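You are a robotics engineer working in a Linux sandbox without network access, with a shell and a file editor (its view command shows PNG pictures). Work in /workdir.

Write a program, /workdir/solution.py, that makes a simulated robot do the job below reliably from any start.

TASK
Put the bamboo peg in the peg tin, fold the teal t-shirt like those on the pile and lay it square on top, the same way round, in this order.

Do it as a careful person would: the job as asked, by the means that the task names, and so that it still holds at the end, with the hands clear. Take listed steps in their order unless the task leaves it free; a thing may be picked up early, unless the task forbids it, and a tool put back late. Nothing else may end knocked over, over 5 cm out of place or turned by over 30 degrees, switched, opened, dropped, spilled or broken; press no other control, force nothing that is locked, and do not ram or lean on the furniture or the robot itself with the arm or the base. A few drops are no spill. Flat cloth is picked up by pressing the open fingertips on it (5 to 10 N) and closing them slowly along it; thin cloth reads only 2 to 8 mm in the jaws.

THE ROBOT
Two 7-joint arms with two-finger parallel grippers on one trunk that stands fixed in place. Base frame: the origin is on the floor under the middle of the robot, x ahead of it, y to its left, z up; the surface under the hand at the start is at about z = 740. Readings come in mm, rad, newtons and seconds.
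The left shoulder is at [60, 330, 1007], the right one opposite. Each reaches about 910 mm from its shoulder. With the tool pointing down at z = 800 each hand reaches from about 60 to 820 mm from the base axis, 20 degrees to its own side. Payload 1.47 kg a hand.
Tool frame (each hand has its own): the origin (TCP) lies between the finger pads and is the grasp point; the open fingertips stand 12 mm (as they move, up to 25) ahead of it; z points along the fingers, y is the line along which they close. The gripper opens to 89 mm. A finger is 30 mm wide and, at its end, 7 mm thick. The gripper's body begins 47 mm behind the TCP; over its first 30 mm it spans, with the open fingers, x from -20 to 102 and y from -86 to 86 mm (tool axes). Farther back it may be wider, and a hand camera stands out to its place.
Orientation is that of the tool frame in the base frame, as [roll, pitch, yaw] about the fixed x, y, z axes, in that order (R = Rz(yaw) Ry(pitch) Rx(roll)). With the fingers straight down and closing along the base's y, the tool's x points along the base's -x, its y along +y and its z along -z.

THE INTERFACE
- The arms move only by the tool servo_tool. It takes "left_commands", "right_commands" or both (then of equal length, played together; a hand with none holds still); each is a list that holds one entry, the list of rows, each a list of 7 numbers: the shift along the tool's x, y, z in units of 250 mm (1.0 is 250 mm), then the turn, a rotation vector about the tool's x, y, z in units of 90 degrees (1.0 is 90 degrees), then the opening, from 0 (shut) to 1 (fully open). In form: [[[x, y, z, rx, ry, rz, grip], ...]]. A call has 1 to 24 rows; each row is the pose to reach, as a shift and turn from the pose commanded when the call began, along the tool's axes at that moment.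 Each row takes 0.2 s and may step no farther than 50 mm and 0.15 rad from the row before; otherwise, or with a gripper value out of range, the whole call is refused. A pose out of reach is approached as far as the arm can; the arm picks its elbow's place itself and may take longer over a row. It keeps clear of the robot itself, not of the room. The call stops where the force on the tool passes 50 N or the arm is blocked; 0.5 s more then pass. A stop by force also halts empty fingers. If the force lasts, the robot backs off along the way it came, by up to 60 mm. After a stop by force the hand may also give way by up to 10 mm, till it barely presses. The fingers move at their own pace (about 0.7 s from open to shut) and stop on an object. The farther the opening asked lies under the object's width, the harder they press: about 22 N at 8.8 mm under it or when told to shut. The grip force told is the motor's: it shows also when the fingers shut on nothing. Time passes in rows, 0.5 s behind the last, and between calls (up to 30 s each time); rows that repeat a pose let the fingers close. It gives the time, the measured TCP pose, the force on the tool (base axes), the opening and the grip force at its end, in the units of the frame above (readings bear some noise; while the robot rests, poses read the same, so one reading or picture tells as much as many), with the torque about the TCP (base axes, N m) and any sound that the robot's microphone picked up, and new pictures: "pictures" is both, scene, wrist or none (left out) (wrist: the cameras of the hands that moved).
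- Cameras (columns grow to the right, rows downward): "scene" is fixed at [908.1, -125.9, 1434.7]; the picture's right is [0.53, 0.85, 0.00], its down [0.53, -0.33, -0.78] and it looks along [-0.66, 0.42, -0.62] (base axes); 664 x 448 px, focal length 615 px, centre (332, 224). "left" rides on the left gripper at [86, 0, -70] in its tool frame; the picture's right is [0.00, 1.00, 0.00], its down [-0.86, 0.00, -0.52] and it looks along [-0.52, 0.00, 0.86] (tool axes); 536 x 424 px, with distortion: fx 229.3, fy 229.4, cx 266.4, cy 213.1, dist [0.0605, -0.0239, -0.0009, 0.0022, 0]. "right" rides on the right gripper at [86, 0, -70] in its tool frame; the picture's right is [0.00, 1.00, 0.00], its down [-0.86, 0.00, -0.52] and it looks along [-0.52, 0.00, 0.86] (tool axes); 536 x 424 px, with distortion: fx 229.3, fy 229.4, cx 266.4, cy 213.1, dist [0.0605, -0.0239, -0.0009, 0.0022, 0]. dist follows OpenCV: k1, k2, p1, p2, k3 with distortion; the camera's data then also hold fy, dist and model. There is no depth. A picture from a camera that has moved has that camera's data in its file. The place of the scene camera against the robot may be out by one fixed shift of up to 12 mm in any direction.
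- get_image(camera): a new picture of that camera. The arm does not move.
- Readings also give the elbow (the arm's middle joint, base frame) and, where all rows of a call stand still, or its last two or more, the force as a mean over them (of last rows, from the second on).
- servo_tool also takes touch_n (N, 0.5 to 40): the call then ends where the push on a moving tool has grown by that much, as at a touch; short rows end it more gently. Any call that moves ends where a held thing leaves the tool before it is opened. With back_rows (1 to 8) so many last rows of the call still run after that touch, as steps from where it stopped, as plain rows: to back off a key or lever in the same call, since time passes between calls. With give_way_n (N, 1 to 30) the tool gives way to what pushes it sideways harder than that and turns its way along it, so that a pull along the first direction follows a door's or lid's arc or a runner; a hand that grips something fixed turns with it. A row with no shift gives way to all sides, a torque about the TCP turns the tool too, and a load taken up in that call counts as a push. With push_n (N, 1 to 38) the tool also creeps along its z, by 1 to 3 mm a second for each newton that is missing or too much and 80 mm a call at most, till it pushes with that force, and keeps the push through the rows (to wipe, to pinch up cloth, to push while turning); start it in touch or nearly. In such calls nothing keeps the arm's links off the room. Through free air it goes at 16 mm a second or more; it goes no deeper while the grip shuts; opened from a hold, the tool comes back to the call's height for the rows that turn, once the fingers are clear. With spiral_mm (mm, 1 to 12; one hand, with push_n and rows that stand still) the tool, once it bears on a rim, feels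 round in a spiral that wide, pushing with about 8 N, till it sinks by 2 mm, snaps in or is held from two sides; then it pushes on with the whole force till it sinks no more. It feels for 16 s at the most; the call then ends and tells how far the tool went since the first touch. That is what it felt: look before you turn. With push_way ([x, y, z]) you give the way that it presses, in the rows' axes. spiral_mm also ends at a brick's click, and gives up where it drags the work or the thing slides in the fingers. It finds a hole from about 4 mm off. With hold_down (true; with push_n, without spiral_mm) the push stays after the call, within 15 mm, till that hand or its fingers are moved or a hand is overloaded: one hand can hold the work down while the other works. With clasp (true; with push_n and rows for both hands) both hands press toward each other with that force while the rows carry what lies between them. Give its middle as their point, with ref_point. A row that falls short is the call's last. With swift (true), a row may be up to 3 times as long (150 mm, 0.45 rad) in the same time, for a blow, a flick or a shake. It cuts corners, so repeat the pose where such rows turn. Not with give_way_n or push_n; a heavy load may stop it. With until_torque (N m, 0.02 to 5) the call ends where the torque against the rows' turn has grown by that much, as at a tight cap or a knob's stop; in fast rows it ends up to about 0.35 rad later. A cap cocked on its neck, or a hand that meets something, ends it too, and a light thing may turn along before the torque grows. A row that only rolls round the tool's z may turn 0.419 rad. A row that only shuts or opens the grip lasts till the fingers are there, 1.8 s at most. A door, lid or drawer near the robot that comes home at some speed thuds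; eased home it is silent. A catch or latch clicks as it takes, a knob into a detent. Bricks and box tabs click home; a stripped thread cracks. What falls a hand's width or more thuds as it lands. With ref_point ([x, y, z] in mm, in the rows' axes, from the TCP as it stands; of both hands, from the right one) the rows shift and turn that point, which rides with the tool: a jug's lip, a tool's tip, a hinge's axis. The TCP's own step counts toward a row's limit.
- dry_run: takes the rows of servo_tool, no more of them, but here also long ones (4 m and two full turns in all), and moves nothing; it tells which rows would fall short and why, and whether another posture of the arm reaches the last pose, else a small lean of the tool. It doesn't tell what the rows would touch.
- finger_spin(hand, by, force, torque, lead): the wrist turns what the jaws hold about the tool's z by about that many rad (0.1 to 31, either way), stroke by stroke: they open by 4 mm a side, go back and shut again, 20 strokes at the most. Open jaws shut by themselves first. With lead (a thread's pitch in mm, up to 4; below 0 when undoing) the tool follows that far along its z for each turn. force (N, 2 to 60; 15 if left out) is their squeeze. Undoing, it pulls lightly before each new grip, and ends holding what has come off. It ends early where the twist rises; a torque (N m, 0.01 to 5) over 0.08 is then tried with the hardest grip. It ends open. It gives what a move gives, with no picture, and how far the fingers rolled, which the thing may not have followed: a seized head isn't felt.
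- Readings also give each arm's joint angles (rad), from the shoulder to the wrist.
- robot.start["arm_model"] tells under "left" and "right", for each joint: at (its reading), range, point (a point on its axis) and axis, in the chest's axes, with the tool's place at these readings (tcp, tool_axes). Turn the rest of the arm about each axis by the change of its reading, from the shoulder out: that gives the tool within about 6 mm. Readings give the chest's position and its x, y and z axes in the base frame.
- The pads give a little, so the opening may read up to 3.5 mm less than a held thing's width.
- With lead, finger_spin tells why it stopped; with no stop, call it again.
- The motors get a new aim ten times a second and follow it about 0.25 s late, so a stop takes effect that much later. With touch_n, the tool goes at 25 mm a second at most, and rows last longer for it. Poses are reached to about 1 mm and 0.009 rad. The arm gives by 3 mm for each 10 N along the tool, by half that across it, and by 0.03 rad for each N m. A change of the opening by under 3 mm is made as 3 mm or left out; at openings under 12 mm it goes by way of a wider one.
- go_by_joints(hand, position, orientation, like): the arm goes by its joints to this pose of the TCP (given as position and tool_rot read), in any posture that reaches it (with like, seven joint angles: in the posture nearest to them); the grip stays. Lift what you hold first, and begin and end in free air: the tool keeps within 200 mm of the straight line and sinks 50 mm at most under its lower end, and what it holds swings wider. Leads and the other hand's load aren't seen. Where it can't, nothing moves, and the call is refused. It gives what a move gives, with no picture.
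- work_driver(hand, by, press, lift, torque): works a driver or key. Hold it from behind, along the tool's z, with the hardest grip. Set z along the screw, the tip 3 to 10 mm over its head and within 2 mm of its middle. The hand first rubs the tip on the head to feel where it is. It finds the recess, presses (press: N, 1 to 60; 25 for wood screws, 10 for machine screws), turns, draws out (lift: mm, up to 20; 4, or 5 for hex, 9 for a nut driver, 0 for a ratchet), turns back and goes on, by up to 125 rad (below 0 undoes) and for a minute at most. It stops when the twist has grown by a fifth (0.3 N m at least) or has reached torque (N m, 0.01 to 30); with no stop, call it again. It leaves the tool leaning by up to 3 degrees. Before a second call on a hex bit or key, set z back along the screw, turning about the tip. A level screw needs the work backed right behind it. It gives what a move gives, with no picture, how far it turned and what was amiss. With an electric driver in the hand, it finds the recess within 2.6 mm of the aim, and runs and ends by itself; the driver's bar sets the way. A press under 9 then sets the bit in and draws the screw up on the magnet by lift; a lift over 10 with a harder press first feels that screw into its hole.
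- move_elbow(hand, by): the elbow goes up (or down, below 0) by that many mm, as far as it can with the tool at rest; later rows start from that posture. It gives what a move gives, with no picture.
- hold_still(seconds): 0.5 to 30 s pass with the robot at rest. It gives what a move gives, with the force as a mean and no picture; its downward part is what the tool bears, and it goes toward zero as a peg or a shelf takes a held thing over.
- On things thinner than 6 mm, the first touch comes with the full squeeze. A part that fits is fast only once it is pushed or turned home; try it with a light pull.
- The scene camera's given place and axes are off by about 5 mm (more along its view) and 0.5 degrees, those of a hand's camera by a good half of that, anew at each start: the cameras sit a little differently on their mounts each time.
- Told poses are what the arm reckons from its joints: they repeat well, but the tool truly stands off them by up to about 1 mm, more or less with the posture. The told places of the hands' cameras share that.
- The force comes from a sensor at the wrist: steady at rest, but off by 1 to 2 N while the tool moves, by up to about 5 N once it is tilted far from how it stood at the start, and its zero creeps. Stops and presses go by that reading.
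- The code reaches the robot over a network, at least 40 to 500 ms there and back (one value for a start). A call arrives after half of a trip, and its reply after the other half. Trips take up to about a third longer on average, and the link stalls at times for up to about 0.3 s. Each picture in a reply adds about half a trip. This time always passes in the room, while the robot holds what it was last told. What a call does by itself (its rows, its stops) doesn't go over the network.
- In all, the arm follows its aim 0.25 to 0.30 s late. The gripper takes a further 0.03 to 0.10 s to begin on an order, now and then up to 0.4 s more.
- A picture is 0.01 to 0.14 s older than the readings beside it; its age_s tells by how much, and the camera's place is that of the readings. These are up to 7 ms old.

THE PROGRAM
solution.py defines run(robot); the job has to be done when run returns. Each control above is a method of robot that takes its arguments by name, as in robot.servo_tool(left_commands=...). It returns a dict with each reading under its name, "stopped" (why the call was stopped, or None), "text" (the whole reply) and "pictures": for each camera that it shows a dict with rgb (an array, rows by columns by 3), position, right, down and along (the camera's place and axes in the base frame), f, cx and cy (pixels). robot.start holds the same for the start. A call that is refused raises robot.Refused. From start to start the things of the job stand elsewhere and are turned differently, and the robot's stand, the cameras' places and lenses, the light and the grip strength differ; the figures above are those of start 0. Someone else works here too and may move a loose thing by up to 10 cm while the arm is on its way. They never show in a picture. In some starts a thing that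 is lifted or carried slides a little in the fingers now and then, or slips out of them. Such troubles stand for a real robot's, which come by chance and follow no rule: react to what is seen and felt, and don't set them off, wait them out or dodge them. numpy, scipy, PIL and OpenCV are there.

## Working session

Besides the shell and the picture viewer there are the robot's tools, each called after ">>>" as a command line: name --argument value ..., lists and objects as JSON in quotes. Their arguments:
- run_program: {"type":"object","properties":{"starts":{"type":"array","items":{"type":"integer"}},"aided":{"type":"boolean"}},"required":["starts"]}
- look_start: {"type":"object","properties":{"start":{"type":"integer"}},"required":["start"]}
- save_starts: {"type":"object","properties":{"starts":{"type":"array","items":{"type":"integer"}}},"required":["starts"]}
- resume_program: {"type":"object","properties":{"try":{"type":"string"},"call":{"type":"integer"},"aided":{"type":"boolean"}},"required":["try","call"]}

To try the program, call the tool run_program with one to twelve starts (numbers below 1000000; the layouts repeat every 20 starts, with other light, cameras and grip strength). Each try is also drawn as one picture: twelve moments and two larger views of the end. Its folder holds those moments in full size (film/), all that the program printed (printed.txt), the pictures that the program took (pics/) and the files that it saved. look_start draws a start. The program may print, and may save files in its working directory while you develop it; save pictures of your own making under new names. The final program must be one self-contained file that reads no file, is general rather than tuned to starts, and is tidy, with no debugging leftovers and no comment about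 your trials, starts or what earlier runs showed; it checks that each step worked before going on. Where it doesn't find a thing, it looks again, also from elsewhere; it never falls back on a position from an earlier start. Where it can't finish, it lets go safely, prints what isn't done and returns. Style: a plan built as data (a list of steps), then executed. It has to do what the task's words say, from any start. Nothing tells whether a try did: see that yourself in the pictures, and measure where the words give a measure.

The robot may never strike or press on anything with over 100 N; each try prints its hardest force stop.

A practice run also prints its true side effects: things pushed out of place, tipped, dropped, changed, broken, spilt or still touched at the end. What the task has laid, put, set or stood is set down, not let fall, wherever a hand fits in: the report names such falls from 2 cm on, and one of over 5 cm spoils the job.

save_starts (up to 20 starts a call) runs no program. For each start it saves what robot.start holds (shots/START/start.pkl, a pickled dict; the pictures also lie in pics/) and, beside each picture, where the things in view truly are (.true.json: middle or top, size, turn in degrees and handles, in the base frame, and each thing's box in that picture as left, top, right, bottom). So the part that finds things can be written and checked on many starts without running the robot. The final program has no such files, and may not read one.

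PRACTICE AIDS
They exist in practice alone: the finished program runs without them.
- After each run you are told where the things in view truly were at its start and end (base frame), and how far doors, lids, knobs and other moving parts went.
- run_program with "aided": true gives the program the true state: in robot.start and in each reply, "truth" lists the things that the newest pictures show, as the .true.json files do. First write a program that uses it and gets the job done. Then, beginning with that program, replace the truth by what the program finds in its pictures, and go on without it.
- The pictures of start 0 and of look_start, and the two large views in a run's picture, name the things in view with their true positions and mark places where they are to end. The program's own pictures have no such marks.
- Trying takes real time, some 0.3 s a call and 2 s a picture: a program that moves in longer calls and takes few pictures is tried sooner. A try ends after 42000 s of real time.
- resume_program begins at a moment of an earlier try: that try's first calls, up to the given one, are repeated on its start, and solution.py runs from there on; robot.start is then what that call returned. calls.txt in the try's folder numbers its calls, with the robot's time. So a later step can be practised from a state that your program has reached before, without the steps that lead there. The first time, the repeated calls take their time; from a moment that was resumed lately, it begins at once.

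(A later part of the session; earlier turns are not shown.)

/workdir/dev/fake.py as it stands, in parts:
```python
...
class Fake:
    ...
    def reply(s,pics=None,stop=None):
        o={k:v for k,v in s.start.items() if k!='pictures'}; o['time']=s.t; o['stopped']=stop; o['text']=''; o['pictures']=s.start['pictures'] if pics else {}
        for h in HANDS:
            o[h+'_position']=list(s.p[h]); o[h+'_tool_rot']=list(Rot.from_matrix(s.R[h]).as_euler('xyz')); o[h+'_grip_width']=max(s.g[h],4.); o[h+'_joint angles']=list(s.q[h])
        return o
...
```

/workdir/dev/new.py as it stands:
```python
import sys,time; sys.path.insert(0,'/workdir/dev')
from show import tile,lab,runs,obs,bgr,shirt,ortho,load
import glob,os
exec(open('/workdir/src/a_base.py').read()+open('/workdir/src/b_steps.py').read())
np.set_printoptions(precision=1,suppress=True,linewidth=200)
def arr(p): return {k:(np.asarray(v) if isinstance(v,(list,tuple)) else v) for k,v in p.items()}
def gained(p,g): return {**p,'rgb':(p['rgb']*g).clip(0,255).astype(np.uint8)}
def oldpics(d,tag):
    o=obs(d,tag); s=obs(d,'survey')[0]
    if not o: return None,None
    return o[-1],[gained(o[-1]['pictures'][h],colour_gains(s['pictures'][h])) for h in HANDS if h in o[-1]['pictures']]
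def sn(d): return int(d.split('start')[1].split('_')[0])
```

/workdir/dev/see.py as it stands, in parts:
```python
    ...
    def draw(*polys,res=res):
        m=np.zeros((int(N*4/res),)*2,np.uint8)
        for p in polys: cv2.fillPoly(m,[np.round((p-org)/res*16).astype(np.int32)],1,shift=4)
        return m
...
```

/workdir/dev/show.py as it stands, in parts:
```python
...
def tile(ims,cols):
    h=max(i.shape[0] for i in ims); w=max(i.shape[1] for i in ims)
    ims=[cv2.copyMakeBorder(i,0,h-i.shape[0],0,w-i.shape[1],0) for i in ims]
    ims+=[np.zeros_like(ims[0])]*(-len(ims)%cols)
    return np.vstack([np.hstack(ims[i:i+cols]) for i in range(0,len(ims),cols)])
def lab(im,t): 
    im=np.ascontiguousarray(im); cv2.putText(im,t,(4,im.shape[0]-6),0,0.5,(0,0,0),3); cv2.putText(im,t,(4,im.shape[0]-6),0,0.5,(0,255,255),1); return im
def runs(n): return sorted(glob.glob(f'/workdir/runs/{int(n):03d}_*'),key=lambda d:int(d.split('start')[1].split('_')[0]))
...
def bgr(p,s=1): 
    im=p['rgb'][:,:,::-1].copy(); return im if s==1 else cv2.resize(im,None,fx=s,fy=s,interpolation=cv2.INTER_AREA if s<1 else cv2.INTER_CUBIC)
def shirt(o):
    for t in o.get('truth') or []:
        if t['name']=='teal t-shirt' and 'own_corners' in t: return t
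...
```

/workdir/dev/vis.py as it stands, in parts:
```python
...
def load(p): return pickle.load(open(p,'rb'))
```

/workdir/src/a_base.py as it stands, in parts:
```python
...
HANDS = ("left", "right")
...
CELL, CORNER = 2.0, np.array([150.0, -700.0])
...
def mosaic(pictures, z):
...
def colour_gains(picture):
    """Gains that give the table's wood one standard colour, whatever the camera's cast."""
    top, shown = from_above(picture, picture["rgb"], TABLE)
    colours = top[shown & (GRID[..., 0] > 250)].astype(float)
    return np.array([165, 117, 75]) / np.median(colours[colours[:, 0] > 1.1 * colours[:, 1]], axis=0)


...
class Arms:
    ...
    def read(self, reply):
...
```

```bash
cd /workdir; for s in 317 319 313 310; do echo == $s; grep -v "find_things\|obs" runs/009_start$s/log.txt | cut -c1-250 | head -48; done
```

```text
== 317
(array([ 78., 174.]), 800, 0, 0.75, 50, {'right': 0})
      find_tin [453.3 375.1  13.6]
      find_pile [ 361.9 -370.3    8.6]
9 [put_peg_in_tin.look] t=12 wall=47 l:[470, 330, 1194] F[0.1, 0.2, 0.1] w89.0 j[ 0.   1.5 -0. ] r:[469, -230, 1194] F[0.1, 0.0, 0.2] w89.0 j[-0.1  1.5  0.3] 
      find_peg [344.1 394.8  87.9]
12 [put_peg_in_tin.move] t=17 wall=70 l:[343, 397, 895] F[-0.1, -0.2, 0.1] w52.8 j[0.1 2.8 1.3] r:[469, -230, 1194] F[0.1, 0.0, -0.1] w89.0 j[-0.1  1.5  0.3] 
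      find_peg [340.5 397.   87.3]
14 [put_peg_in_tin.move] t=20 wall=88 l:[343, 397, 795] F[-0.2, 0.1, -0.1] w52.8 j[0.1 2.9 1.2] r:[469, -229, 1194] F[0.0, 0.1, 0.1] w89.0 j[-0.1  1.5  0.3] STOP stopped in row 3 (left hand): the force on the tool passed its limit at 222 N (the readi
PRINT Could not put the peg in the tin: stopped in row 3 (left hand): the force on the tool passed its limit at 222 N (the readings are from after the stop); the commanded pose is now the measured one
15 [let_go.move] t=22 wall=97 l:[343, 396, 904] F[-0.3, 0.0, 0.1] w44.8 j[0.1 2.7 1.2] r:[469, -229, 1194] F[-0.2, -0.3, 0.0] w89.0 j[-0.1  1.5  0.3] 
16 [put_peg_in_tin.look] t=26 wall=110 l:[471, 330, 1195] F[0.0, 0.1, 0.2] w89.0 j[ 0.   1.5 -0. ] r:[470, -230, 1194] F[0.0, -0.1, 0.1] w89.0 j[-0.1  1.5  0.2] 
      find_peg [344.7 394.9  87.9]
19 [put_peg_in_tin.move] t=31 wall=137 l:[345, 395, 894] F[0.2, 0.0, 0.4] w52.8 j[0.1 2.8 1.3] r:[470, -230, 1195] F[-0.1, 0.1, -0.1] w89.0 j[-0.1  1.5  0.2] 
      find_peg [340.2 396.   87.9]
21 [put_peg_in_tin.move] t=34 wall=155 l:[340, 396, 768] F[0.1, 0.0, -0.2] w52.8 j[0.1 2.9 1.3] r:[470, -230, 1195] F[0.0, 0.0, -0.4] w89.0 j[-0.1  1.5  0.2] 
22 [put_peg_in_tin.move] t=35 wall=160 l:[341, 396, 768] F[0.2, 0.2, 0.0] w16.0 j[0.1 2.9 1.3] r:[470, -230, 1195] F[0.0, 0.1, -0.2] w89.0 j[-0.1  1.5  0.2] 
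23 [put_peg_in_tin.carry] t=36 wall=167 l:[340, 396, 818] F[0.2, 0.0, -0.1] w16.0 j[0.1 2.9 1.3] r:[470, -230, 1195] F[0.1, -0.1, -0.2] w89.0 j[-0.1  1.5  0.2] 
24 [put_peg_in_tin.carry] t=39 wall=183 l:[454, 376, 817] F[0.0, -0.1, -0.1] w16.0 j[0.1 2.5 0.1] r:[470, -230, 1195] F[0.1, -0.2, 0.2] w89.0 j[-0.1  1.5  0.2] 
      find_tin [ 452.4  376.1 -166.8]
26 [put_peg_in_tin.carry] t=40 wall=192 l:[452, 376, 784] F[-0.2, -0.1, -0.3] w16.0 j[0.1 2.5 0.1] r:[470, -230, 1195] F[-0.3, -0.2, 0.2] w89.0 j[-0.1  1.5  0.2] 
27 [put_peg_in_tin.move] t=42 wall=202 l:[453, 376, 772] F[-0.3, -0.2, 0.6] w16.0 j[0.1 2.5 0.1] r:[470, -230, 1195] F[-0.4, -0.1, 0.1] w89.0 j[-0.1  1.5  0.2] STOP stopped in row 4 (left hand): the force on the tool changed by as much as was asked; 
28 [put_peg_in_tin.move] t=44 wall=209 l:[452, 376, 824] F[-0.1, 0.2, -0.2] w30.1 j[0.1 2.5 0.1] r:[470, -230, 1195] F[-0.2, -0.1, -0.2] w89.0 j[-0.1  1.5  0.2] 
29 [put_peg_in_tin.move] t=46 wall=218 l:[453, 376, 925] F[0.0, 0.0, -0.1] w89.0 j[0.1 2.4 0.1] r:[470, -230, 1195] F[0.0, 0.2, -0.3] w89.0 j[-0.1  1.5  0.2] 
      find_peg [ 452.7  373.1 -165.8]
31 [lift_by_loose_end.look] t=50 wall=236 l:[471, 330, 1194] F[0.5, -0.3, -0.5] w89.0 j[ 0.1  1.5 -0. ] r:[470, -230, 1195] F[0.1, 0.0, -0.1] w89.0 j[-0.1  1.5  0.2] 
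34 [lift_by_loose_end.move] t=56 wall=262 l:[356, 298, 1014] F[-0.1, 0.1, 0.3] w71.7 j[-0.4  2.5  0.6] r:[454, 4, 974] F[0.1, 0.0, 0.1] w89.0 j[0.1 1.8 2.3] 
35 [lift_by_loose_end.move] t=56 wall=265 l:[350, 295, 1002] F[0.0, 0.3, 0.0] w71.7 j[-0.4  2.5  0.6] r:[453, 5, 974] F[-0.2, 0.0, 0.2] w89.0 j[0.2 1.8 2.3] 
37 [lift_by_loose_end.pinch] t=58 wall=275 l:[350, 294, 1001] F[0.0, 0.1, -0.1] w71.7 j[-0.4  2.5  0.6] r:[452, 18, 885] F[-0.1, 0.0, -0.2] w48.6 j[0.2 1.9 2.3] 
38 [lift_by_loose_end.pinch] t=68 wall=901 l:[350, 294, 1001] F[-0.3, 0.1, -0.1] w71.7 j[-0.4  2.5  0.6] r:[454, 18, 767] F[-1.0, 0.4, 4.1] w5.1 j[0.1 2.  2.3] 
39 [lift_by_loose_end.carry] t=73 wall=1059 l:[350, 294, 1001] F[0.0, 0.0, 0.1] w71.7 j[-0.4  2.5  0.6] r:[434, -24, 1333] F[-1.1, -0.3, -0.2] w4.8 j[ 0.   1.2 -0.2] 
40 [lift_by_loose_end.carry] t=77 wall=1143 l:[350, 294, 1001] F[-0.2, 0.0, 0.1] w71.7 j[-0.4  2.5  0.6] r:[430, -34, 1474] F[-3.0, 0.7, 0.3] w4.8 j[-0.1  1.4 -1.2] 
41 [catch_hanging_corner.move] t=78 wall=1174 l:[340, 264, 924] F[0.1, 0.1, 0.0] w71.7 j[-0.3  2.6  0.3] r:[430, -33, 1474] F[-3.0, 0.4, -0.3] w4.8 j[-0.1  1.4 -1.2] 
43 [catch_hanging_corner.move] t=80 wall=1259 l:[489, 265, 924] F[-0.5, 0.1, -0.1] w71.7 j[-0.2  2.1  0.5] r:[430, -34, 1474] F[-3.1, 0.7, 0.4] w4.8 j[-0.1  1.4 -1.2] 
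45 [catch_hanging_corner.move] t=82 wall=1332 l:[416, 264, 923] F[-0.3, 0.1, 0.0] w71.7 j[-0.3  2.3  0.4] r:[430, -34, 1474] F[-3.1, 0.7, 0.2] w4.8 j[-0.1  1.4 -1.2] 
      find_hanging_corner [376.8 -36.  984.1]
47 [catch_hanging_corner.move] t=88 wall=1475 l:[379, -28, 1000] F[-0.3, 0.0, -0.1] w2.9 j[0.2 2.5 0.8] r:[430, -34, 1474] F[-2.8, 0.7, 0.6] w4.8 j[-0.1  1.4 -1.2] 
      spot [390.  60.   0.] tin 38.0 board 30.0
48 [spread_along_diagonal.carry] t=94 wall=1618 l:[507, 297, 852] F[0.0, -1.8, -0.7] w2.9 j[0.  2.3 1.6] r:[509, -179, 844] F[-0.1, 1.1, 0.0] w4.8 j[-0.2  2.2 -1.5] 
49 [spread_along_diagonal.carry] t=95 wall=1666 l:[389, 296, 825] F[0.1, -1.7, -0.9] w2.9 j[0.  2.7 1.6] r:[390, -178, 787] F[0.0, 1.8, 0.1] w4.8 j[-0.2  2.7 -1.3] 
50 [spread_along_diagonal.release] t=97 wall=1749 l:[390, 311, 906] F[0.2, 0.2, -0.2] w40.0 j[0.  2.6 1.6] r:[390, -192, 867] F[0.0, 0.0, -0.2] w39.7 j[-0.2  2.6 -1.2] 
51 [find_side_seam.look] t=101 wall=1764 l:[527, 211, 1214] F[0.0, 0.0, -0.5] w89.0 j[0.  1.1 0.2] r:[526, -98, 1213] F[0.0, 0.0, -0.4] w88.3 j[-0.1  0.8  0.4] 
      fit_shirt (np.float64(0.04426908660485303), array([ 579.8, -107.2,  141. ]), array([ 182.6, -353. ]))
      spot [245.   4.   8.] tin 178.0 board 31.0
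54 [turn_over_and_fold_left.pinch] t=108 wall=1780 l:[358, 270, 883] F[0.1, 0.0, 0.0] w40.3 j[0.2 2.7 2.6] r:[624, 74, 884] F[-0.1, -0.1, -0.3] w40.0 j[ 0.3  1.2 -1.7] 
55 [turn_over_and_fold_left.pinch] t=111 wall=1893 l:[350, 257, 768] F[1.6, 2.4, 11.4] w3.5 j[0.3 2.9 2.6] r:[626, 77, 767] F[-1.5, -1.3, 5.1] w2.6 j[ 0.2  1.2 -1.7] 
56 [turn_over_and_fold_left.carry] t=116 wall=2072 l:[605, 112, 1208] F[-0.2, -0.2, -0.7] w3.5 j[0.3 0.9 0.9] r:[378, -117, 1231] F[0.8, -0.3, -0.3] w2.6 j[0.2 1.4 0.1] 
57 [turn_over_and_fold_left.carry] t=119 wall=2149 l:[655, -153, 1207] F[0.0, 0.0, -0.2] w3.5 j[0.4 1.2 1. ] r:[383, -319, 1233] F[0.3, -0.1, -0.4] w2.6 j[-0.1  1.6 -0.1] 
58 [turn_over_and_fold_left.carry] t=123 wall=2377 l:[627, 185, 808] F[0.2, 0.2, -0.5] w3.2 j[0.3 1.8 0.4] r:[306, 146, 818] F[-0.1, -0.4, -0.1] w2.6 j[0.5 2.1 1. ] 
== 319
(array([ 72., 163.]), 756, 1, 0.75, 50, {'right': 0})
      find_tin [ 473.7  367.6 -106.4]
      find_pile [ 411.9 -200.6  -16.1]
9 [put_peg_in_tin.look] t=11 wall=42 l:[470, 330, 1194] F[0.1, 0.2, -0.2] w88.9 j[0.  1.5 0. ] r:[470, -230, 1194] F[-0.1, 0.0, -0.1] w88.9 j[0.  1.5 0.2] 
      find_peg [348.8 390.5 156.9]
12 [put_peg_in_tin.move] t=15 wall=63 l:[347, 391, 894] F[0.0, -0.1, -0.3] w52.8 j[-0.2  2.7 -0.5] r:[470, -230, 1194] F[-0.1, 0.3, 0.0] w88.9 j[0.  1.5 0.2] 
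      find_peg [345.9 389.4 157. ]
14 [put_peg_in_tin.move] t=19 wall=78 l:[346, 390, 768] F[0.3, -0.2, -0.1] w52.8 j[-0.2  2.9 -0.6] r:[470, -230, 1194] F[-0.1, -0.1, 0.1] w88.9 j[0.  1.5 0.2] 
15 [put_peg_in_tin.move] t=20 wall=86 l:[346, 389, 768] F[0.2, -0.1, 0.1] w16.0 j[-0.2  2.9 -0.6] r:[470, -230, 1194] F[-0.1, 0.0, 0.0] w88.9 j[0.  1.5 0.2] 
16 [put_peg_in_tin.carry] t=21 wall=92 l:[346, 389, 818] F[0.0, -0.1, -0.3] w16.0 j[-0.2  2.9 -0.5] r:[470, -230, 1194] F[-0.2, 0.1, -0.1] w88.9 j[0.  1.5 0.2] 
17 [put_peg_in_tin.carry] t=24 wall=110 l:[474, 368, 816] F[0.2, -0.1, -0.4] w16.0 j[-0.   2.4  1.2] r:[470, -230, 1194] F[-0.1, 0.1, -0.1] w88.9 j[0.  1.5 0.2] 
      find_tin [ 465.6  366.  -106.9]
19 [put_peg_in_tin.carry] t=25 wall=120 l:[466, 366, 784] F[0.2, 0.3, -0.2] w16.0 j[-0.   2.5  1.2] r:[470, -230, 1194] F[0.0, 0.0, 0.1] w88.9 j[0.  1.5 0.2] 
20 [put_peg_in_tin.move] t=27 wall=133 l:[465, 366, 772] F[0.4, -0.7, 0.4] w16.0 j[-0.   2.5  1.2] r:[470, -230, 1194] F[-0.2, -0.1, 0.1] w88.9 j[0.  1.5 0.2] STOP stopped in row 4 (left hand): the force on the tool changed by as much as was asked; t
21 [put_peg_in_tin.move] t=29 wall=143 l:[465, 367, 824] F[0.0, 0.1, -0.2] w30.0 j[-0.   2.5  1.2] r:[470, -230, 1194] F[-0.2, -0.1, 0.1] w88.9 j[0.  1.5 0.2] 
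22 [put_peg_in_tin.move] t=31 wall=151 l:[465, 366, 924] F[0.1, -0.2, 0.0] w88.9 j[-0.   2.3  1.2] r:[470, -230, 1194] F[-0.1, -0.1, 0.0] w88.9 j[0.  1.5 0.2] 
      find_peg [460.9 369.   74. ]
24 [lift_by_loose_end.look] t=36 wall=175 l:[471, 329, 1194] F[0.4, -0.3, -0.6] w88.9 j[-0.1  1.5  0. ] r:[470, -230, 1194] F[0.0, 0.0, -0.1] w88.9 j[0.  1.5 0.2] 
27 [lift_by_loose_end.move] t=41 wall=200 l:[356, 299, 1013] F[0.0, -0.2, -0.1] w70.7 j[-0.5  2.5  0.6] r:[447, 6, 975] F[-0.1, 0.2, 0.1] w88.9 j[0.3 1.9 2.4] 
28 [lift_by_loose_end.move] t=42 wall=204 l:[350, 295, 1002] F[0.2, 0.4, 0.0] w70.7 j[-0.6  2.5  0.6] r:[448, 5, 974] F[-0.3, 0.1, -0.1] w88.9 j[0.3 1.9 2.4] 
30 [lift_by_loose_end.pinch] t=44 wall=216 l:[350, 295, 1002] F[0.1, 0.1, 0.5] w70.7 j[-0.6  2.5  0.6] r:[456, 21, 885] F[-0.2, 0.0, 0.2] w48.6 j[0.3 1.9 2.4] 
31 [lift_by_loose_end.pinch] t=54 wall=883 l:[350, 295, 1002] F[-0.2, 0.2, 0.4] w70.7 j[-0.6  2.5  0.6] r:[457, 22, 767] F[-0.8, 0.5, 4.5] w4.6 j[0.2 2.  2.5] 
32 [lift_by_loose_end.carry] t=59 wall=1062 l:[350, 295, 1002] F[-0.2, 0.3, 0.4] w70.7 j[-0.6  2.5  0.6] r:[431, -22, 1333] F[-0.6, 0.2, -0.4] w4.2 j[ 0.2  1.2 -0.2] 
33 [lift_by_loose_end.carry] t=62 wall=1138 l:[350, 295, 1002] F[-0.4, 0.0, 0.3] w70.7 j[-0.6  2.5  0.6] r:[430, -34, 1474] F[-1.1, -0.8, -0.5] w4.2 j[ 0.   1.4 -1.2] 
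34 [catch_hanging_corner.move] t=64 wall=1166 l:[340, 263, 923] F[0.2, -0.3, 0.4] w70.7 j[-0.5  2.6  0.3] r:[430, -34, 1474] F[-1.1, -0.7, -0.3] w4.2 j[ 0.   1.4 -1.2] 
36 [catch_hanging_corner.move] t=65 wall=1217 l:[490, 265, 924] F[-0.3, 0.1, 0.0] w70.7 j[-0.4  2.1  0.5] r:[430, -33, 1474] F[-1.1, -1.1, -0.2] w4.2 j[ 0.   1.4 -1.2] 
38 [catch_hanging_corner.move] t=66 wall=1254 l:[415, 264, 924] F[0.3, 0.1, 0.2] w70.7 j[-0.5  2.3  0.4] r:[430, -33, 1474] F[-1.0, -0.8, -0.5] w4.2 j[ 0.   1.4 -1.2] 
      find_hanging_corner [404.7 -77.8 994.9]
40 [catch_hanging_corner.move] t=71 wall=1405 l:[404, -68, 1012] F[0.0, 0.2, -0.4] w2.3 j[0.  2.4 0.8] r:[430, -34, 1474] F[-1.1, -0.8, -0.3] w4.2 j[ 0.   1.4 -1.2] 
      spot [390. -60. -20.] tin 119.0 board -18.0
41 [spread_along_diagonal.carry] t=76 wall=1548 l:[615, 107, 862] F[-0.7, -2.2, 0.1] w2.3 j[-0.2  1.6  1.5] r:[455, -335, 863] F[0.4, 2.2, 0.3] w4.2 j[-0.1  2.5 -1.5] 
42 [spread_along_diagonal.carry] t=78 wall=1621 l:[480, 154, 787] F[-0.6, -1.3, -0.7] w2.3 j[-0.2  2.3  1.5] r:[343, -284, 814] F[-1.0, 1.8, 0.3] w4.2 j[ 0.   2.8 -1.2] STOP stopped in row 4 (right hand): the force on the tool passed its limit at 67 
PRINT Could not spread the shirt: stopped in row 4 (right hand): the force on the tool passed its limit at 67 N (the readings are from after the stop); the commanded pose is now the measured one
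43 [let_go.move] t=80 wall=1733 l:[480, 155, 905] F[-0.1, -0.2, 0.0] w44.5 j[-0.2  2.2  1.6] r:[344, -284, 814] F[-0.2, 0.3, 0.3] w4.2 j[ 0.   2.8 -1.2] 
44 [let_go.move] t=82 wall=1811 l:[480, 154, 905] F[-0.2, 0.0, 0.0] w44.5 j[-0.2  2.2  1.6] r:[343, -283, 905] F[-0.2, -0.1, -0.4] w44.1 j[ 0.1  2.7 -1.1] 
PRINT Not done: spread the shirt; find its side seam; turn it over and fold one side in; find its other side; fold the other side in; find its hem; fold it in half; find the packet; lay it on the pile; check the pile
45 [x.move] t=84 wall=1821 l:[507, 147, 943] F[-0.6, -0.1, -0.1] w88.9 j[-0.4  2.2  0.9] r:[342, -283, 905] F[-0.1, 0.0, -0.1] w44.1 j[ 0.1  2.7 -1.1] 
== 313
(array([ 90., 186.]), 800, 0, 0.6, 38, {'right': 0})
      find_tin [429.8 273.   84. ]
      find_pile [ 371.5 -404.1   27.8]
9 [put_peg_in_tin.look] t=13 wall=47 l:[470, 330, 1194] F[-0.4, -0.2, 0.4] w88.8 j[ 0.   1.5 -0. ] r:[470, -230, 1195] F[-0.3, 0.2, -0.4] w88.8 j[-0.   1.5  0.2] 
      find_peg [321.  297.4 101.7]
12 [put_peg_in_tin.move] t=19 wall=71 l:[321, 298, 894] F[-0.2, -0.6, 0.1] w52.8 j[-0.1  2.8 -1.2] r:[470, -230, 1195] F[-0.2, 0.1, -0.4] w88.8 j[-0.   1.5  0.2] 
      find_peg [320.8 295.8 101.5]
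14 [put_peg_in_tin.move] t=23 wall=91 l:[321, 296, 768] F[-0.1, -0.8, 0.0] w52.8 j[-0.2  2.9 -1.2] r:[470, -230, 1195] F[-0.2, -0.5, -0.1] w88.8 j[0.  1.5 0.2] 
15 [put_peg_in_tin.move] t=24 wall=97 l:[323, 296, 768] F[-0.1, -0.8, 0.0] w16.4 j[-0.2  2.9 -1.2] r:[470, -230, 1195] F[-0.4, -0.5, 0.0] w88.8 j[-0.   1.5  0.2] 
16 [put_peg_in_tin.carry] t=26 wall=104 l:[322, 296, 817] F[-0.1, -0.6, -0.2] w16.4 j[-0.2  2.9 -1.2] r:[470, -230, 1195] F[-0.1, -0.2, -0.3] w88.8 j[0.  1.5 0.2] 
17 [put_peg_in_tin.carry] t=27 wall=113 l:[430, 272, 817] F[-0.8, -0.6, -0.3] w16.4 j[-0.2  2.6 -1.5] r:[470, -230, 1195] F[-0.4, -0.3, -0.5] w88.8 j[0.  1.5 0.2] 
      find_tin [430.4 270.7  83.4]
19 [put_peg_in_tin.carry] t=29 wall=124 l:[430, 271, 783] F[-0.5, -0.5, 0.0] w16.4 j[-0.2  2.6 -1.5] r:[470, -230, 1195] F[0.0, -0.3, -0.4] w88.8 j[0.  1.5 0.2] 
20 [put_peg_in_tin.move] t=30 wall=136 l:[432, 271, 770] F[-1.1, 0.1, 2.6] w16.4 j[-0.2  2.6 -1.6] r:[470, -230, 1195] F[-0.2, -0.3, -0.5] w88.8 j[0.  1.5 0.2] 
21 [put_peg_in_tin.move] t=32 wall=147 l:[431, 271, 824] F[-0.6, -0.2, -0.3] w30.0 j[-0.2  2.6 -1.5] r:[470, -230, 1195] F[-0.6, 0.2, -0.4] w88.8 j[-0.   1.5  0.2] 
22 [put_peg_in_tin.move] t=34 wall=155 l:[431, 271, 925] F[-0.3, -0.5, 0.4] w88.8 j[-0.2  2.4 -1.5] r:[470, -230, 1195] F[-0.2, -0.1, -0.5] w88.8 j[0.  1.5 0.2] 
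      find_peg [429.1 265.4  81.6]
24 [lift_by_loose_end.look] t=41 wall=185 l:[469, 330, 1194] F[-0.4, -0.3, 0.1] w88.8 j[-0.1  1.5  0. ] r:[470, -230, 1195] F[-0.2, -0.1, -0.5] w88.8 j[0.  1.5 0.2] 
27 [lift_by_loose_end.move] t=47 wall=214 l:[356, 300, 1012] F[-1.8, -1.4, 0.8] w70.8 j[-0.6  2.5  0.6] r:[448, -97, 974] F[-0.3, -0.3, -0.3] w88.8 j[0.3 2.1 2.1] 
28 [lift_by_loose_end.move] t=48 wall=219 l:[351, 294, 1002] F[-2.0, -1.5, 0.6] w70.8 j[-0.6  2.5  0.6] r:[449, -97, 974] F[0.1, -0.4, 0.0] w88.8 j[0.3 2.1 2.1] 
30 [lift_by_loose_end.pinch] t=51 wall=231 l:[350, 294, 1002] F[-2.0, -1.4, 0.8] w70.8 j[-0.6  2.5  0.6] r:[455, -78, 884] F[-0.3, -0.6, -0.9] w48.8 j[0.3 2.2 2.2] 
31 [lift_by_loose_end.pinch] t=56 wall=527 l:[350, 294, 1002] F[-2.1, -1.5, 0.9] w70.8 j[-0.6  2.5  0.6] r:[455, -78, 766] F[-1.8, -0.6, 5.3] w4.4 j[0.2 2.3 2.2] 
32 [lift_by_loose_end.carry] t=61 wall=974 l:[350, 294, 1002] F[-1.9, -1.4, 0.8] w70.8 j[-0.6  2.5  0.6] r:[432, -25, 1334] F[-0.6, 0.0, -0.4] w4.0 j[ 0.1  1.2 -0.2] 
33 [lift_by_loose_end.carry] t=65 wall=1069 l:[350, 294, 1002] F[-2.2, -1.5, 0.8] w70.8 j[-0.6  2.5  0.6] r:[430, -34, 1474] F[-0.2, 0.5, -1.1] w4.0 j[-0.   1.4 -1.2] 
34 [catch_hanging_corner.move] t=67 wall=1095 l:[340, 264, 923] F[-1.9, -1.7, 0.5] w70.8 j[-0.5  2.6  0.3] r:[429, -34, 1474] F[-0.2, 0.3, -0.8] w4.0 j[-0.   1.4 -1.2] 
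36 [catch_hanging_corner.move] t=69 wall=1162 l:[491, 265, 924] F[-2.1, -1.1, 0.4] w70.8 j[-0.4  2.1  0.5] r:[429, -34, 1474] F[-0.9, 0.2, -0.8] w4.0 j[-0.   1.4 -1.2] 
38 [catch_hanging_corner.move] t=71 wall=1238 l:[414, 264, 923] F[-2.3, -1.5, 0.3] w70.8 j[-0.5  2.3  0.4] r:[430, -34, 1474] F[-0.2, 0.5, -0.7] w4.0 j[-0.   1.4 -1.2] 
      find_hanging_corner [391.2 -17.5 996.5]
40 [catch_hanging_corner.move] t=76 wall=1416 l:[392, -9, 1013] F[-1.9, -1.6, 0.4] w3.2 j[-0.   2.5  0.8] r:[429, -34, 1474] F[-0.2, 0.7, -0.5] w4.0 j[-0.   1.4 -1.2] 
      spot [390. 240.   0.] tin 37.0 board 211.0
41 [spread_along_diagonal.carry] t=79 wall=1511 l:[512, 443, 1154] F[-8.4, -2.9, -2.6] w2.8 j[-0.4  1.5  1.2] r:[516, 0, 1179] F[0.7, 3.8, -2.6] w4.0 j[ 0.1  1.6 -1.3] STOP stopped in row 14 (left hand): the arm was blocked (hand on something outside
PRINT Could not spread the shirt: stopped in row 14 (left hand): the arm was blocked (hand on something outside); the commanded pose is now the measured one
42 [let_go.move] t=84 wall=1623 l:[508, 430, 898] F[-0.2, -0.5, -0.3] w44.4 j[-0.3  2.2  1.4] r:[515, -2, 1183] F[-0.5, 0.2, -0.8] w4.0 j[ 0.1  1.6 -1.3] 
43 [let_go.move] t=88 wall=1772 l:[509, 430, 898] F[-0.1, -0.4, 0.1] w44.4 j[-0.3  2.2  1.4] r:[514, 15, 904] F[0.3, -0.3, -0.7] w44.0 j[ 0.1  1.7 -0.9] 
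PRINT Not done: spread the shirt; find its side seam; turn it over and fold one side in; find its other side; fold the other side in; find its hem; fold it in half; find the packet; lay it on the pile; check the pile
44 [x.move] t=92 wall=1796 l:[216, -82, 944] F[-1.3, -1.6, 0.9] w88.8 j[0.2 2.7 0.9] r:[515, 15, 904] F[-0.3, -0.4, -0.1] w44.0 j[ 0.1  1.7 -0.9] 
== 310
(array([ 78., 174.]), 756, 1, 0.9, 62, {'right': 0})
      find_tin [448.3 390.7  82.8]
      find_pile [ 373.2 -385.6    8.8]
9 [put_peg_in_tin.look] t=11 wall=44 l:[470, 330, 1195] F[0.1, -0.3, -0.1] w88.9 j[ 0.1  1.5 -0. ] r:[470, -230, 1195] F[-0.4, 0.1, 0.3] w88.9 j[-0.1  1.5  0.3] 
      find_peg [340.6 444.3 131.4]
12 [put_peg_in_tin.move] t=16 wall=63 l:[340, 444, 895] F[0.2, -0.4, 0.2] w52.8 j[-0.4  2.7 -1.1] r:[470, -230, 1195] F[-0.2, 0.4, 0.4] w88.9 j[-0.1  1.5  0.2] 
      find_peg [337.4 442.1 131.3]
14 [put_peg_in_tin.move] t=19 wall=80 l:[337, 442, 767] F[-0.1, -0.5, -0.3] w52.8 j[-0.5  2.9 -1.2] r:[470, -230, 1195] F[0.0, -0.1, 0.8] w88.9 j[-0.1  1.5  0.2] 
15 [put_peg_in_tin.move] t=20 wall=85 l:[337, 442, 768] F[-0.1, -0.1, 0.6] w15.6 j[-0.5  2.9 -1.1] r:[470, -230, 1195] F[0.0, 0.0, 0.8] w88.9 j[-0.1  1.5  0.2] 
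16 [put_peg_in_tin.carry] t=21 wall=91 l:[338, 442, 818] F[0.0, -0.2, -0.1] w15.6 j[-0.4  2.8 -1.1] r:[470, -230, 1195] F[0.0, -0.1, 0.3] w88.9 j[-0.1  1.5  0.2] 
17 [put_peg_in_tin.carry] t=25 wall=113 l:[449, 390, 817] F[0.0, 0.0, 0.0] w15.6 j[-0.1  2.5  1.3] r:[470, -230, 1195] F[0.1, 0.1, 0.3] w88.9 j[-0.1  1.5  0.2] 
      find_tin [447.7 390.9 -97.1]
19 [put_peg_in_tin.carry] t=26 wall=121 l:[447, 391, 784] F[0.1, 0.0, -0.4] w15.6 j[-0.1  2.5  1.3] r:[470, -230, 1194] F[0.0, 0.0, 0.3] w88.9 j[-0.1  1.5  0.2] 
20 [put_peg_in_tin.move] t=28 wall=133 l:[448, 390, 772] F[-0.2, -0.3, -0.1] w15.6 j[-0.1  2.5  1.3] r:[470, -230, 1195] F[-0.2, 0.1, 0.3] w88.9 j[-0.1  1.5  0.2] STOP stopped in row 4 (left hand): the force on the tool changed by as much as was aske
21 [put_peg_in_tin.move] t=30 wall=142 l:[447, 391, 824] F[0.0, -0.2, -0.1] w30.4 j[-0.1  2.5  1.3] r:[470, -230, 1195] F[-0.3, 0.2, 0.3] w88.9 j[-0.1  1.5  0.2] 
22 [put_peg_in_tin.move] t=32 wall=150 l:[448, 391, 925] F[-0.1, -0.1, 0.2] w88.9 j[-0.1  2.4  1.3] r:[470, -230, 1195] F[-0.2, 0.2, 0.4] w88.9 j[-0.1  1.5  0.2] 
      find_peg [449.7 382.   87.2]
24 [lift_by_loose_end.look] t=37 wall=175 l:[470, 328, 1194] F[0.2, -0.2, 0.0] w88.9 j[-0.1  1.5  0. ] r:[470, -230, 1194] F[-0.2, 0.2, 0.5] w88.9 j[-0.1  1.5  0.2] 
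27 [lift_by_loose_end.move] t=43 wall=201 l:[356, 300, 1012] F[0.1, -0.3, 0.5] w70.7 j[-0.6  2.5  0.6] r:[452, 3, 975] F[-0.4, 0.2, 0.3] w88.9 j[0.2 1.8 2.3] 
28 [lift_by_loose_end.move] t=44 wall=207 l:[350, 294, 1002] F[-0.3, -0.7, 0.5] w70.7 j[-0.6  2.5  0.6] r:[452, 2, 974] F[0.0, 0.4, 0.3] w88.9 j[0.2 1.9 2.3] 
30 [lift_by_loose_end.pinch] t=45 wall=216 l:[350, 294, 1002] F[-0.1, -0.5, 0.6] w70.7 j[-0.6  2.5  0.6] r:[447, 18, 885] F[0.1, 0.3, 0.2] w48.9 j[0.2 2.  2.3] 
31 [lift_by_loose_end.pinch] t=50 wall=568 l:[350, 294, 1002] F[0.0, -0.4, 0.6] w70.7 j[-0.6  2.5  0.6] r:[448, 18, 767] F[-0.3, -0.5, 5.7] w4.4 j[0.2 2.  2.4] 
32 [lift_by_loose_end.carry] t=56 wall=983 l:[350, 294, 1002] F[0.0, -0.5, 0.8] w70.7 j[-0.6  2.5  0.6] r:[431, -23, 1332] F[-0.1, 0.1, -0.3] w3.9 j[ 0.1  1.2 -0.3] 
33 [lift_by_loose_end.carry] t=60 wall=1067 l:[350, 294, 1002] F[0.1, -0.6, 0.8] w70.7 j[-0.6  2.5  0.6] r:[429, -33, 1475] F[-0.1, 0.0, -0.1] w3.9 j[-0.1  1.4 -1.2] 
34 [catch_hanging_corner.move] t=61 wall=1093 l:[340, 264, 923] F[0.1, -0.3, 0.9] w70.7 j[-0.6  2.6  0.3] r:[429, -33, 1475] F[-0.1, 0.2, 0.1] w3.9 j[-0.1  1.4 -1.2] 
36 [catch_hanging_corner.move] t=62 wall=1143 l:[490, 265, 924] F[-0.2, -0.6, 0.5] w70.7 j[-0.5  2.1  0.5] r:[429, -33, 1475] F[0.0, -0.4, 0.1] w3.9 j[-0.1  1.4 -1.2] 
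38 [catch_hanging_corner.move] t=63 wall=1185 l:[414, 264, 924] F[-0.3, -0.4, 0.7] w70.7 j[-0.5  2.3  0.4] r:[429, -33, 1475] F[0.2, 0.1, -0.1] w3.9 j[-0.1  1.4 -1.2] 
      find_hanging_corner [425.1  92.5 952.8]
40 [catch_hanging_corner.move] t=67 wall=1363 l:[425, 99, 968] F[0.1, -0.5, 0.6] w0.0 j[-0.3  2.5  0.7] r:[429, -33, 1475] F[0.0, 0.0, -0.1] w3.9 j[-0.1  1.4 -1.2] 
41 [catch_hanging_corner.move] t=70 wall=1426 l:[424, 200, 923] F[0.2, -0.7, 0.5] w71.2 j[-0.4  2.5  0.5] r:[429, -33, 1475] F[0.1, 0.2, 0.1] w3.9 j[-0.1  1.4 -1.2] 
42 [catch_hanging_corner.move] t=71 wall=1454 l:[341, 295, 924] F[-0.1, -0.5, 0.5] w71.2 j[-0.6  2.5  0.3] r:[429, -33, 1474] F[0.0, 0.1, -0.2] w3.9 j[-0.1  1.4 -1.2] 
44 [catch_hanging_corner.move] t=73 wall=1495 l:[490, 293, 924] F[0.1, -0.5, 0.6] w71.2 j[-0.5  2.   0.5] r:[429, -33, 1475] F[0.2, -0.1, 0.0] w3.9 j[-0.1  1.4 -1.2] 
46 [catch_hanging_corner.move] t=74 wall=1524 l:[414, 294, 924] F[-0.4, -0.5, 0.9] w71.2 j[-0.5  2.3  0.4] r:[429, -33, 1475] F[0.0, 0.3, 0.2] w3.9 j[-0.1  1.4 -1.2] 
      find_hanging_corner [425.3  97.8 954.5]
48 [catch_hanging_corner.move] t=78 wall=1622 l:[426, 104, 969] F[-0.1, -0.8, 0.4] w0.0 j[-0.3  2.5  0.7] r:[429, -33, 1475] F[0.2, 0.2, -0.1] w3.9 j[-0.1  1.4 -1.2] 
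49 [catch_hanging_corner.move] t=80 wall=1692 l:[425, 205, 924] F[0.1, -0.4, 0.8] w71.2 j[-0.4  2.4  0.5] r:[429, -33, 1475] F[-0.2, 0.2, 0.2] w3.9 j[-0.1  1.4 -1.2] 
50 [catch_hanging_corner.move] t=82 wall=1751 l:[340, 324, 924] F[-0.1, -0.8, 0.5] w71.2 j[-0.7  2.4  0.3] r:[429, -33, 1475] F[0.0, 0.0, -0.2] w3.9 j[-0.1  1.4 -1.2] 
52 [catch_hanging_corner.move] t=83 wall=1797 l:[490, 324, 922] F[0.0, -0.5, 0.4] w71.2 j[-0.5  2.   0.5] r:[429, -33, 1475] F[-0.1, 0.2, 0.1] w3.9 j[-0.1  1.4 -1.2] 
54 [catch_hanging_corner.move] t=84 wall=1853 l:[415, 323, 924] F[0.0, -0.8, 0.6] w71.2 j[-0.6  2.2  0.4] r:[429, -33, 1475] F[0.1, -0.2, 0.1] w3.9 j[-0.1  1.4 -1.2] 
      find_hanging_corner [424.8 103.2 955.6]
56 [catch_hanging_corner.move] t=88 wall=2000 l:[424, 109, 971] F[0.0, -0.4, 0.5] w0.0 j[-0.3  2.5  0.7] r:[429, -33, 1475] F[-0.2, 0.1, -0.1] w3.9 j[-0.1  1.4 -1.2] 
57 [catch_hanging_corner.move] t=91 wall=2085 l:[426, 210, 925] F[0.0, -0.4, 0.2] w71.2 j[-0.5  2.4  0.5] r:[429, -33, 1475] F[-0.2, 0.0, 0.2] w3.9 j[-0.1  1.4 -1.2] 
PRINT Could not catch the opposite corner: the hanging corner could not be caught
58 [let_go.move] t=92 wall=2135 l:[425, 209, 924] F[0.1, -0.5, 0.5] w43.9 j[-0.5  2.4  0.5] r:[429, -33, 1475] F[-0.1, -0.2, -0.1] w3.9 j[-0.1  1.4 -1.2] 
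59 [let_go.move] t=97 wall=2400 l:[426, 209, 924] F[0.0, -0.5, 0.7] w43.9 j[-0.5  2.4  0.5] r:[429, -11, 904] F[0.1, 0.2, 0.4] w43.9 j[ 0.3  2.1 -0.8] 
PRINT Not done: catch the opposite corner; spread the shirt; find its side seam; turn it over and fold one side in; find its other side; fold the other side in; find its hem; fold it in half; find the packet; lay it on the pile; check the pile
60 [x.move] t=99 wall=2438 l:[330, -6, 933] F[11.0, 36.6, -10.9] w89.2 j[0.  2.7 0.9] r:[430, -27, 904] F[-11.1, -37.0, 11.6] w47.6 j[ 0.3  2.1 -0.9] 
```

```bash
cd /workdir; ls runs/009_start316 | head -70 | tr '\n' ' '; cat >> dev/new.py <<'EOF'
def files(d,pat): return sorted(glob.glob(f'{d}/obs_*_{pat}.pkl'))
def rgain(d): return {h:colour_gains(load(files(d,'find_things.'+h)[0])['pictures'][h]) for h in HANDS}
def pics(d,step,k=0):
    """k-th pair of pictures taken in a step, and the reply."""
    G=rgain(d); P=[]; o=None
    for h in HANDS:
        F=files(d,f'{step}.{h}')
        if len(F)>(k if k>=0 else -k-1):
            x=load(F[k]); P.append(gained(x['pictures'][h],G[h])); o=x if o is None or shirt(x) else o
    return o,P
def px(p): return tuple(int(round(v)) for v in ((np.array(p[:2])-CORNER)/CELL)[::-1])
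def top(P,o=None,z=745,half=150,x1=740,c=None,scale=1,draw=None):
    im=mosaic(P,z)[0].astype('u1')[:,:,::-1].copy(); t=shirt(o) if o else None
    if draw: draw(im)
    cy=px((0,c if c is not None else t['centre'][1] if t else 30))[0]; lo=max(0,cy-half); n=int((x1-150)/2)
    im=np.ascontiguousarray(im[:n,lo:lo+2*half][::-1,::-1])
    if scale!=1: im=cv2.resize(im,None,fx=scale,fy=scale,interpolation=cv2.INTER_CUBIC)
    if t:
        for k,p in enumerate(t['own_corners']+[t['neck']]):
            u,v=px(p); cv2.putText(im,'HhSsN'[k],(int((2*half-1-(u-lo))*scale)-4,int((n-1-v)*scale)+4),0,0.35,(0,0,255),1)
    return im
def sheet(n,steps,only=None,cols=None,half=150,scale=1,k=0,out='v/a.jpg',by_run=False):
    R=[d for d in runs(n) if not only or sn(d) in only]; ims=[]
    for st,d in ([(st,d) for d in R for st in steps] if by_run else [(st,d) for st in steps for d in R]):
        o,P=pics(d,st,k); ims.append(lab(top(P,o,half=half,scale=scale) if P else np.zeros((40,90,3),'u1'),f'{sn(d)} {st[5:]}'))
    cv2.imwrite(out,tile(ims,cols or (len(steps) if by_run else len(R))))
def film(d,pat,cams=('scene',),s=0.6,crop=None):
    ims=[]
    for f in files(d,pat):
        o=load(f)
        for c in cams:
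            if c in o['pictures']:
                im=bgr(o['pictures'][c]); im=im if crop is None else im[crop[0]:crop[1],crop[2]:crop[3]]
                ims.append(lab(cv2.resize(im,None,fx=s,fy=s,interpolation=cv2.INTER_AREA),f"{sn(d)} {os.path.basename(f)[5:18]}"))
    return ims
EOF
python3 - <<'EOF'
exec(open('/workdir/dev/new.py').read())
sheet(9,['find_side_seam'],only=(300,301,304,305,309,315,316,317,320),cols=5,half=160)
EOF
```

```text
calls.txt film film.png log.txt obs_000_find_things.left.pkl obs_001_find_things.right.pkl obs_002_find_things.left.pkl obs_003_find_things.right.pkl obs_004_put_peg_in_tin.left.pkl obs_005_put_peg_in_tin.right.pkl obs_006_put_peg_in_tin.left.pkl obs_007_put_peg_in_tin.left.pkl obs_008_put_peg_in_tin.left.pkl obs_009_lift_by_loose_end.left.pkl obs_010_lift_by_loose_end.right.pkl obs_011_lift_by_loose_end.right.pkl obs_012_catch_hanging_corner.left.pkl obs_013_catch_hanging_corner.left.pkl obs_014_catch_hanging_corner.left.pkl obs_015_spread_along_diagonal.carry.pkl obs_016_spread_along_diagonal.carry.pkl obs_017_find_side_seam.left.pkl obs_018_find_side_seam.right.pkl obs_019_turn_over_and_fold_left.pinch.pkl obs_020_turn_over_and_fold_left.carry.pkl obs_021_turn_over_and_fold_left.carry.pkl obs_022_turn_over_and_fold_left.carry.pkl obs_023_turn_over_and_fold_left.carry.pkl obs_024_find_right_side.left.pkl obs_025_find_right_side.right.pkl obs_026_fold_right.pinch.pkl obs_027_fold_right.carry.pkl obs_028_find_hem.left.pkl obs_029_find_hem.right.pkl obs_030_fold_in_half.pinch.pkl obs_031_fold_in_half.carry.pkl obs_032_find_packet.left.pkl obs_033_find_packet.right.pkl obs_034_find_packet.right.pkl obs_035_lay_on_pile.pinch.pkl obs_036_lay_on_pile.carry.pkl obs_037_lay_on_pile.carry.pkl obs_038_lay_on_pile.carry.pkl obs_039_check_pile.left.pkl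 obs_040_check_pile.right.pkl obs_041_x.left.pkl pics printed.txt solution.py 
```

View /workdir/v/a.jpg

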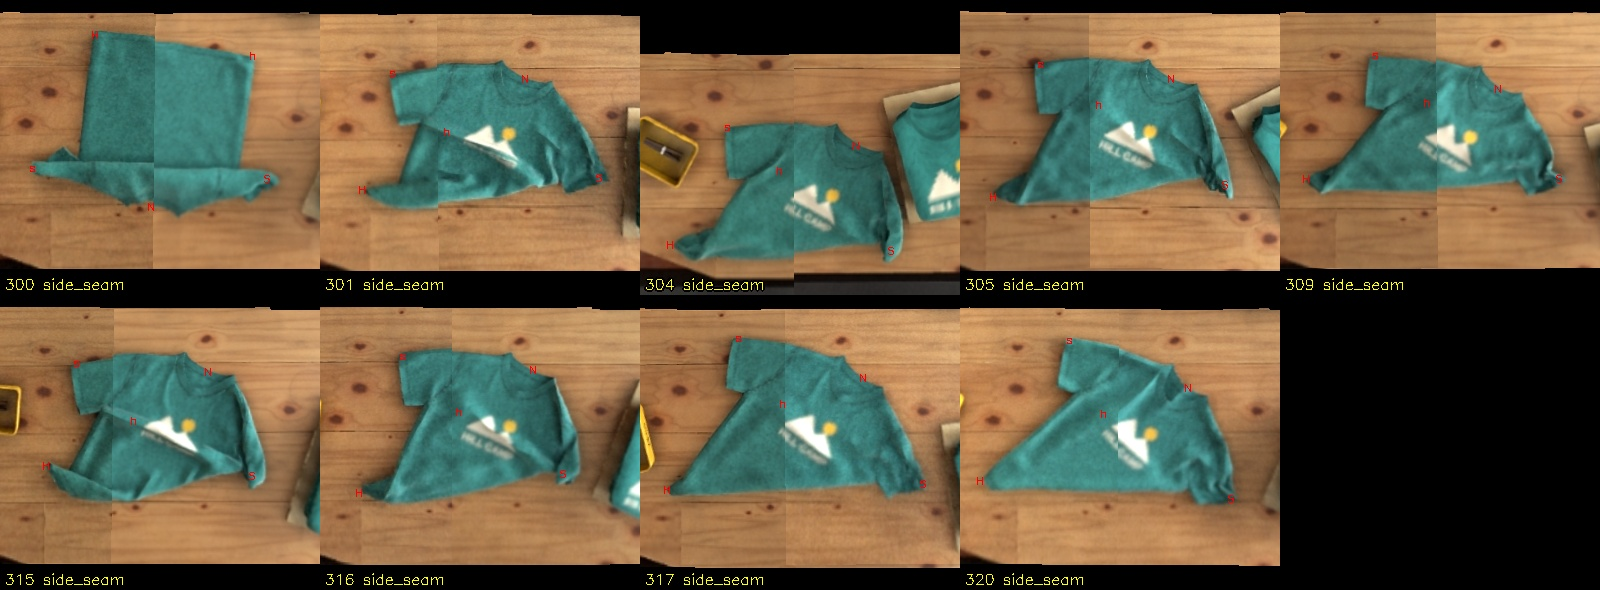

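```bash
cd /workdir; python3 - <<'EOF'
exec(open('/workdir/dev/new.py').read())
sheet(9,['find_right_side','find_hem','find_packet'],only=(301,304,305,309,315,316,317,320),half=105)
ims=[]
for d in runs(9):
    if sn(d) in (301,316,317,320):
        o,P=pics(d,'check_pile'); ims.append(lab(top(P[1:],o,z=800,half=100,scale=2,x1=600)[:400],str(sn(d))))
for d in runs(9):
    if sn(d) in (301,316,317,320):
        o,P=pics(d,'x'); ims.append(bgr(P[0])[:280,60:460][::-1,::-1])
cv2.imwrite('v/b.jpg',tile(ims,4))
EOF
head -12 dev/e2.py dev/e3.py dev/e4.py dev/e5.py | cut -c1-200
```

```text
==> dev/e2.py <==
PLAN={5:('sleeve','low'),25:('hem','hem'),45:('hem','low'),65:('neck','drag'),9:('top','drag'),29:('sleeve','drag'),49:('hem','drag'),69:('sleeve','sleeve'),85:('hem2','hem'),89:('top','low')}
def run(robot):
    b=Bot(robot); s=startno(); first,second=PLAN[s]
    T=b.truth(); c=np.array(T['centre']); oc=np.array(T['own_corners'])
    if first=='sleeve': xy,yaw,g=(452,c[1]-96),-270,0.55
    if first=='hem': xy,yaw,g=(oc[0][0]-2,oc[0][1]),-360,0.5
    if first=='hem2': xy,yaw,g=(oc[0][0]-8,oc[0][1]),-270,0.5
    if first=='neck': xy,yaw,g=(487,c[1]-22),-180,0.5
    if first=='top': xy,yaw,g=(c[0],c[1]),-270,0.3
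    b.move(left=turn_to(b,'left',[xy[0],xy[1],1000],0,max(yaw,-270),g),right=turn_to(b,'right',[450,-330,1100],0,-270,1),tag='turn')
    b.move(left=([xy[0],xy[1],920],down(yaw),g),right=([430,-300,1150],VIEW,1),tag='rview',pictures='both')
    if first=='top':

==> dev/e3.py <==
VAR={ # hem pinch, sleeve pinch, hem-end pinch, transfer
 5:('diag','corner','x','collar'),25:('x','mid','x','fold'),9:('y','corner','y','collar'),29:('diag','mid','y','fold'),
 2:('x','corner','diag','collar'),22:('y','mid','diag','fold'),4:('diag','corner','x','two'),24:('x','mid','y','twodiag'),
 19:('x','corner','x','collar_y'),39:('diag','midpar','x','fold_y'),16:('x','midpar','diag','collar_tilt'),36:('diag','corner','y','fold_tilt')}
def look(b,c,tag,x=430):
    b.move(left=[mod(b.q['left'],z=max(b.q['left'][2],900)),P((x,c+230,1080),-90,(0,5),1)],right=[mod(b.q['right'],z=max(b.q['right'][2],900)),P((x,c-130,1120),-270,(0,-10),1)],tag=tag,pictures='both'
def release(b,tag,g=0.45,**D):
    b.move(**{h:[mod(b.q[h],g=g,dz=1),mod(b.q[h],g=g,dz=2),mod(b.q[h],g=g,dz=3),mod(b.q[h],g=g,dz=15,d=np.array(d)*.7),mod(b.q[h],g=g,dz=60,d=d)] for h,d in D.items()},tag=tag,pictures='wrist')
def arc(q0,p1,h,n=8,lean=None,yaw=None):
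    q1=mod(q0,lean=lean,yaw=yaw); q1[:3]=p1; out=[]
    for t in np.linspace(0,np.pi,n+1)[1:]:
        q=q0+(q1-q0)*(1-np.cos(t))/2; q[3:6]=(q0+(q1-q0)*t/np.pi)[3:6]; q[2]+=h*np.sin(t); out.append(q)

==> dev/e4.py <==
SHOULDER={'left':np.array([60.,330.]),'right':np.array([60.,-330.])}
def heading(h,xy): d=np.asarray(xy[:2])-SHOULDER[h]; return np.degrees(np.arctan2(d[1],d[0]))
def by_joints(b,h,q):
    p,R=frame(q); psi=heading(h,q); k=1 if h=='left' else -1
    like=[-k*np.radians(psi),0.1,0,1.8,0,1.3,k*np.radians(q[3]+180-psi)]
    b.last=b.r.go_by_joints(hand=h,position=list(map(float,p)),orientation=list(map(float,Rot.from_matrix(R).as_euler('xyz'))),like=list(map(float,like)))
    b.q[h]=mod(q,g=b.q[h][6]); b.sync(h); b.say('joints'); log('      q',b.last[h+'_joint angles'])
def pics(b): return [p for c,p in b.last['pictures'].items() if c!='scene']
def truth(b,*names):
    for n in names:
        t=b.things.get(n)
        if t: log('      TRUE',n,t['centre'],t['yaw'])

==> dev/e5.py <==
FAKE=os.getcwd().startswith('/tmp')
VAR={ # hang, grip t, order, sleeve point, hem s, T, half, transfer
 120:('rot',165,'sh','mid',408,88,'loops',('x',.55,9)), 121:('rot',150,'hs','mid',408,84,'edge',('x',.75,9)),
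 122:('rot',180,'sh','top',408,84,'single',('y',.9,9)), 123:('norot',165,'sh','low',408,88,'edge',('x',.55,14)),
 125:('rot',195,'sh','direct',408,84,'loops',('x',.75,14)), 127:('norot',180,'sh','mid',370,84,'single_y',('y',.6,9)),
 128:('rot',165,'sh','direct',408,88,'edge',('y',.9,14)), 129:('norot',150,'hs','top',370,88,'loops',('x',.65,9)),
 136:('rot',180,'hs','low',408,84,'single',('x',.65,14)), 126:('rot',165,'sh','mid',370,80,'edge',('x',.55,9)),
 124:('rot',180,'sh','mid',408,84,'single_y',('x',.75,9)), 140:('norot',195,'sh','top',408,80,'loops',('y',.6,14))}
def carry_over(b,h,pose,k,exit_,T,tag):
    out=unit(pose[2]+90)*k; r=exit_[1]-T; end=place(pose,(exit_[0],k*(2*T+12-exit_[1])))
    b.move(**{h:arc(b.q[h],(*end,754 if r<70 else 760),.75*r,6 if r<70 else 9,lean=out*30)},tag=tag+'_in',pictures='both')
    release(b,tag+'_rel',**{h:-out*28})
```

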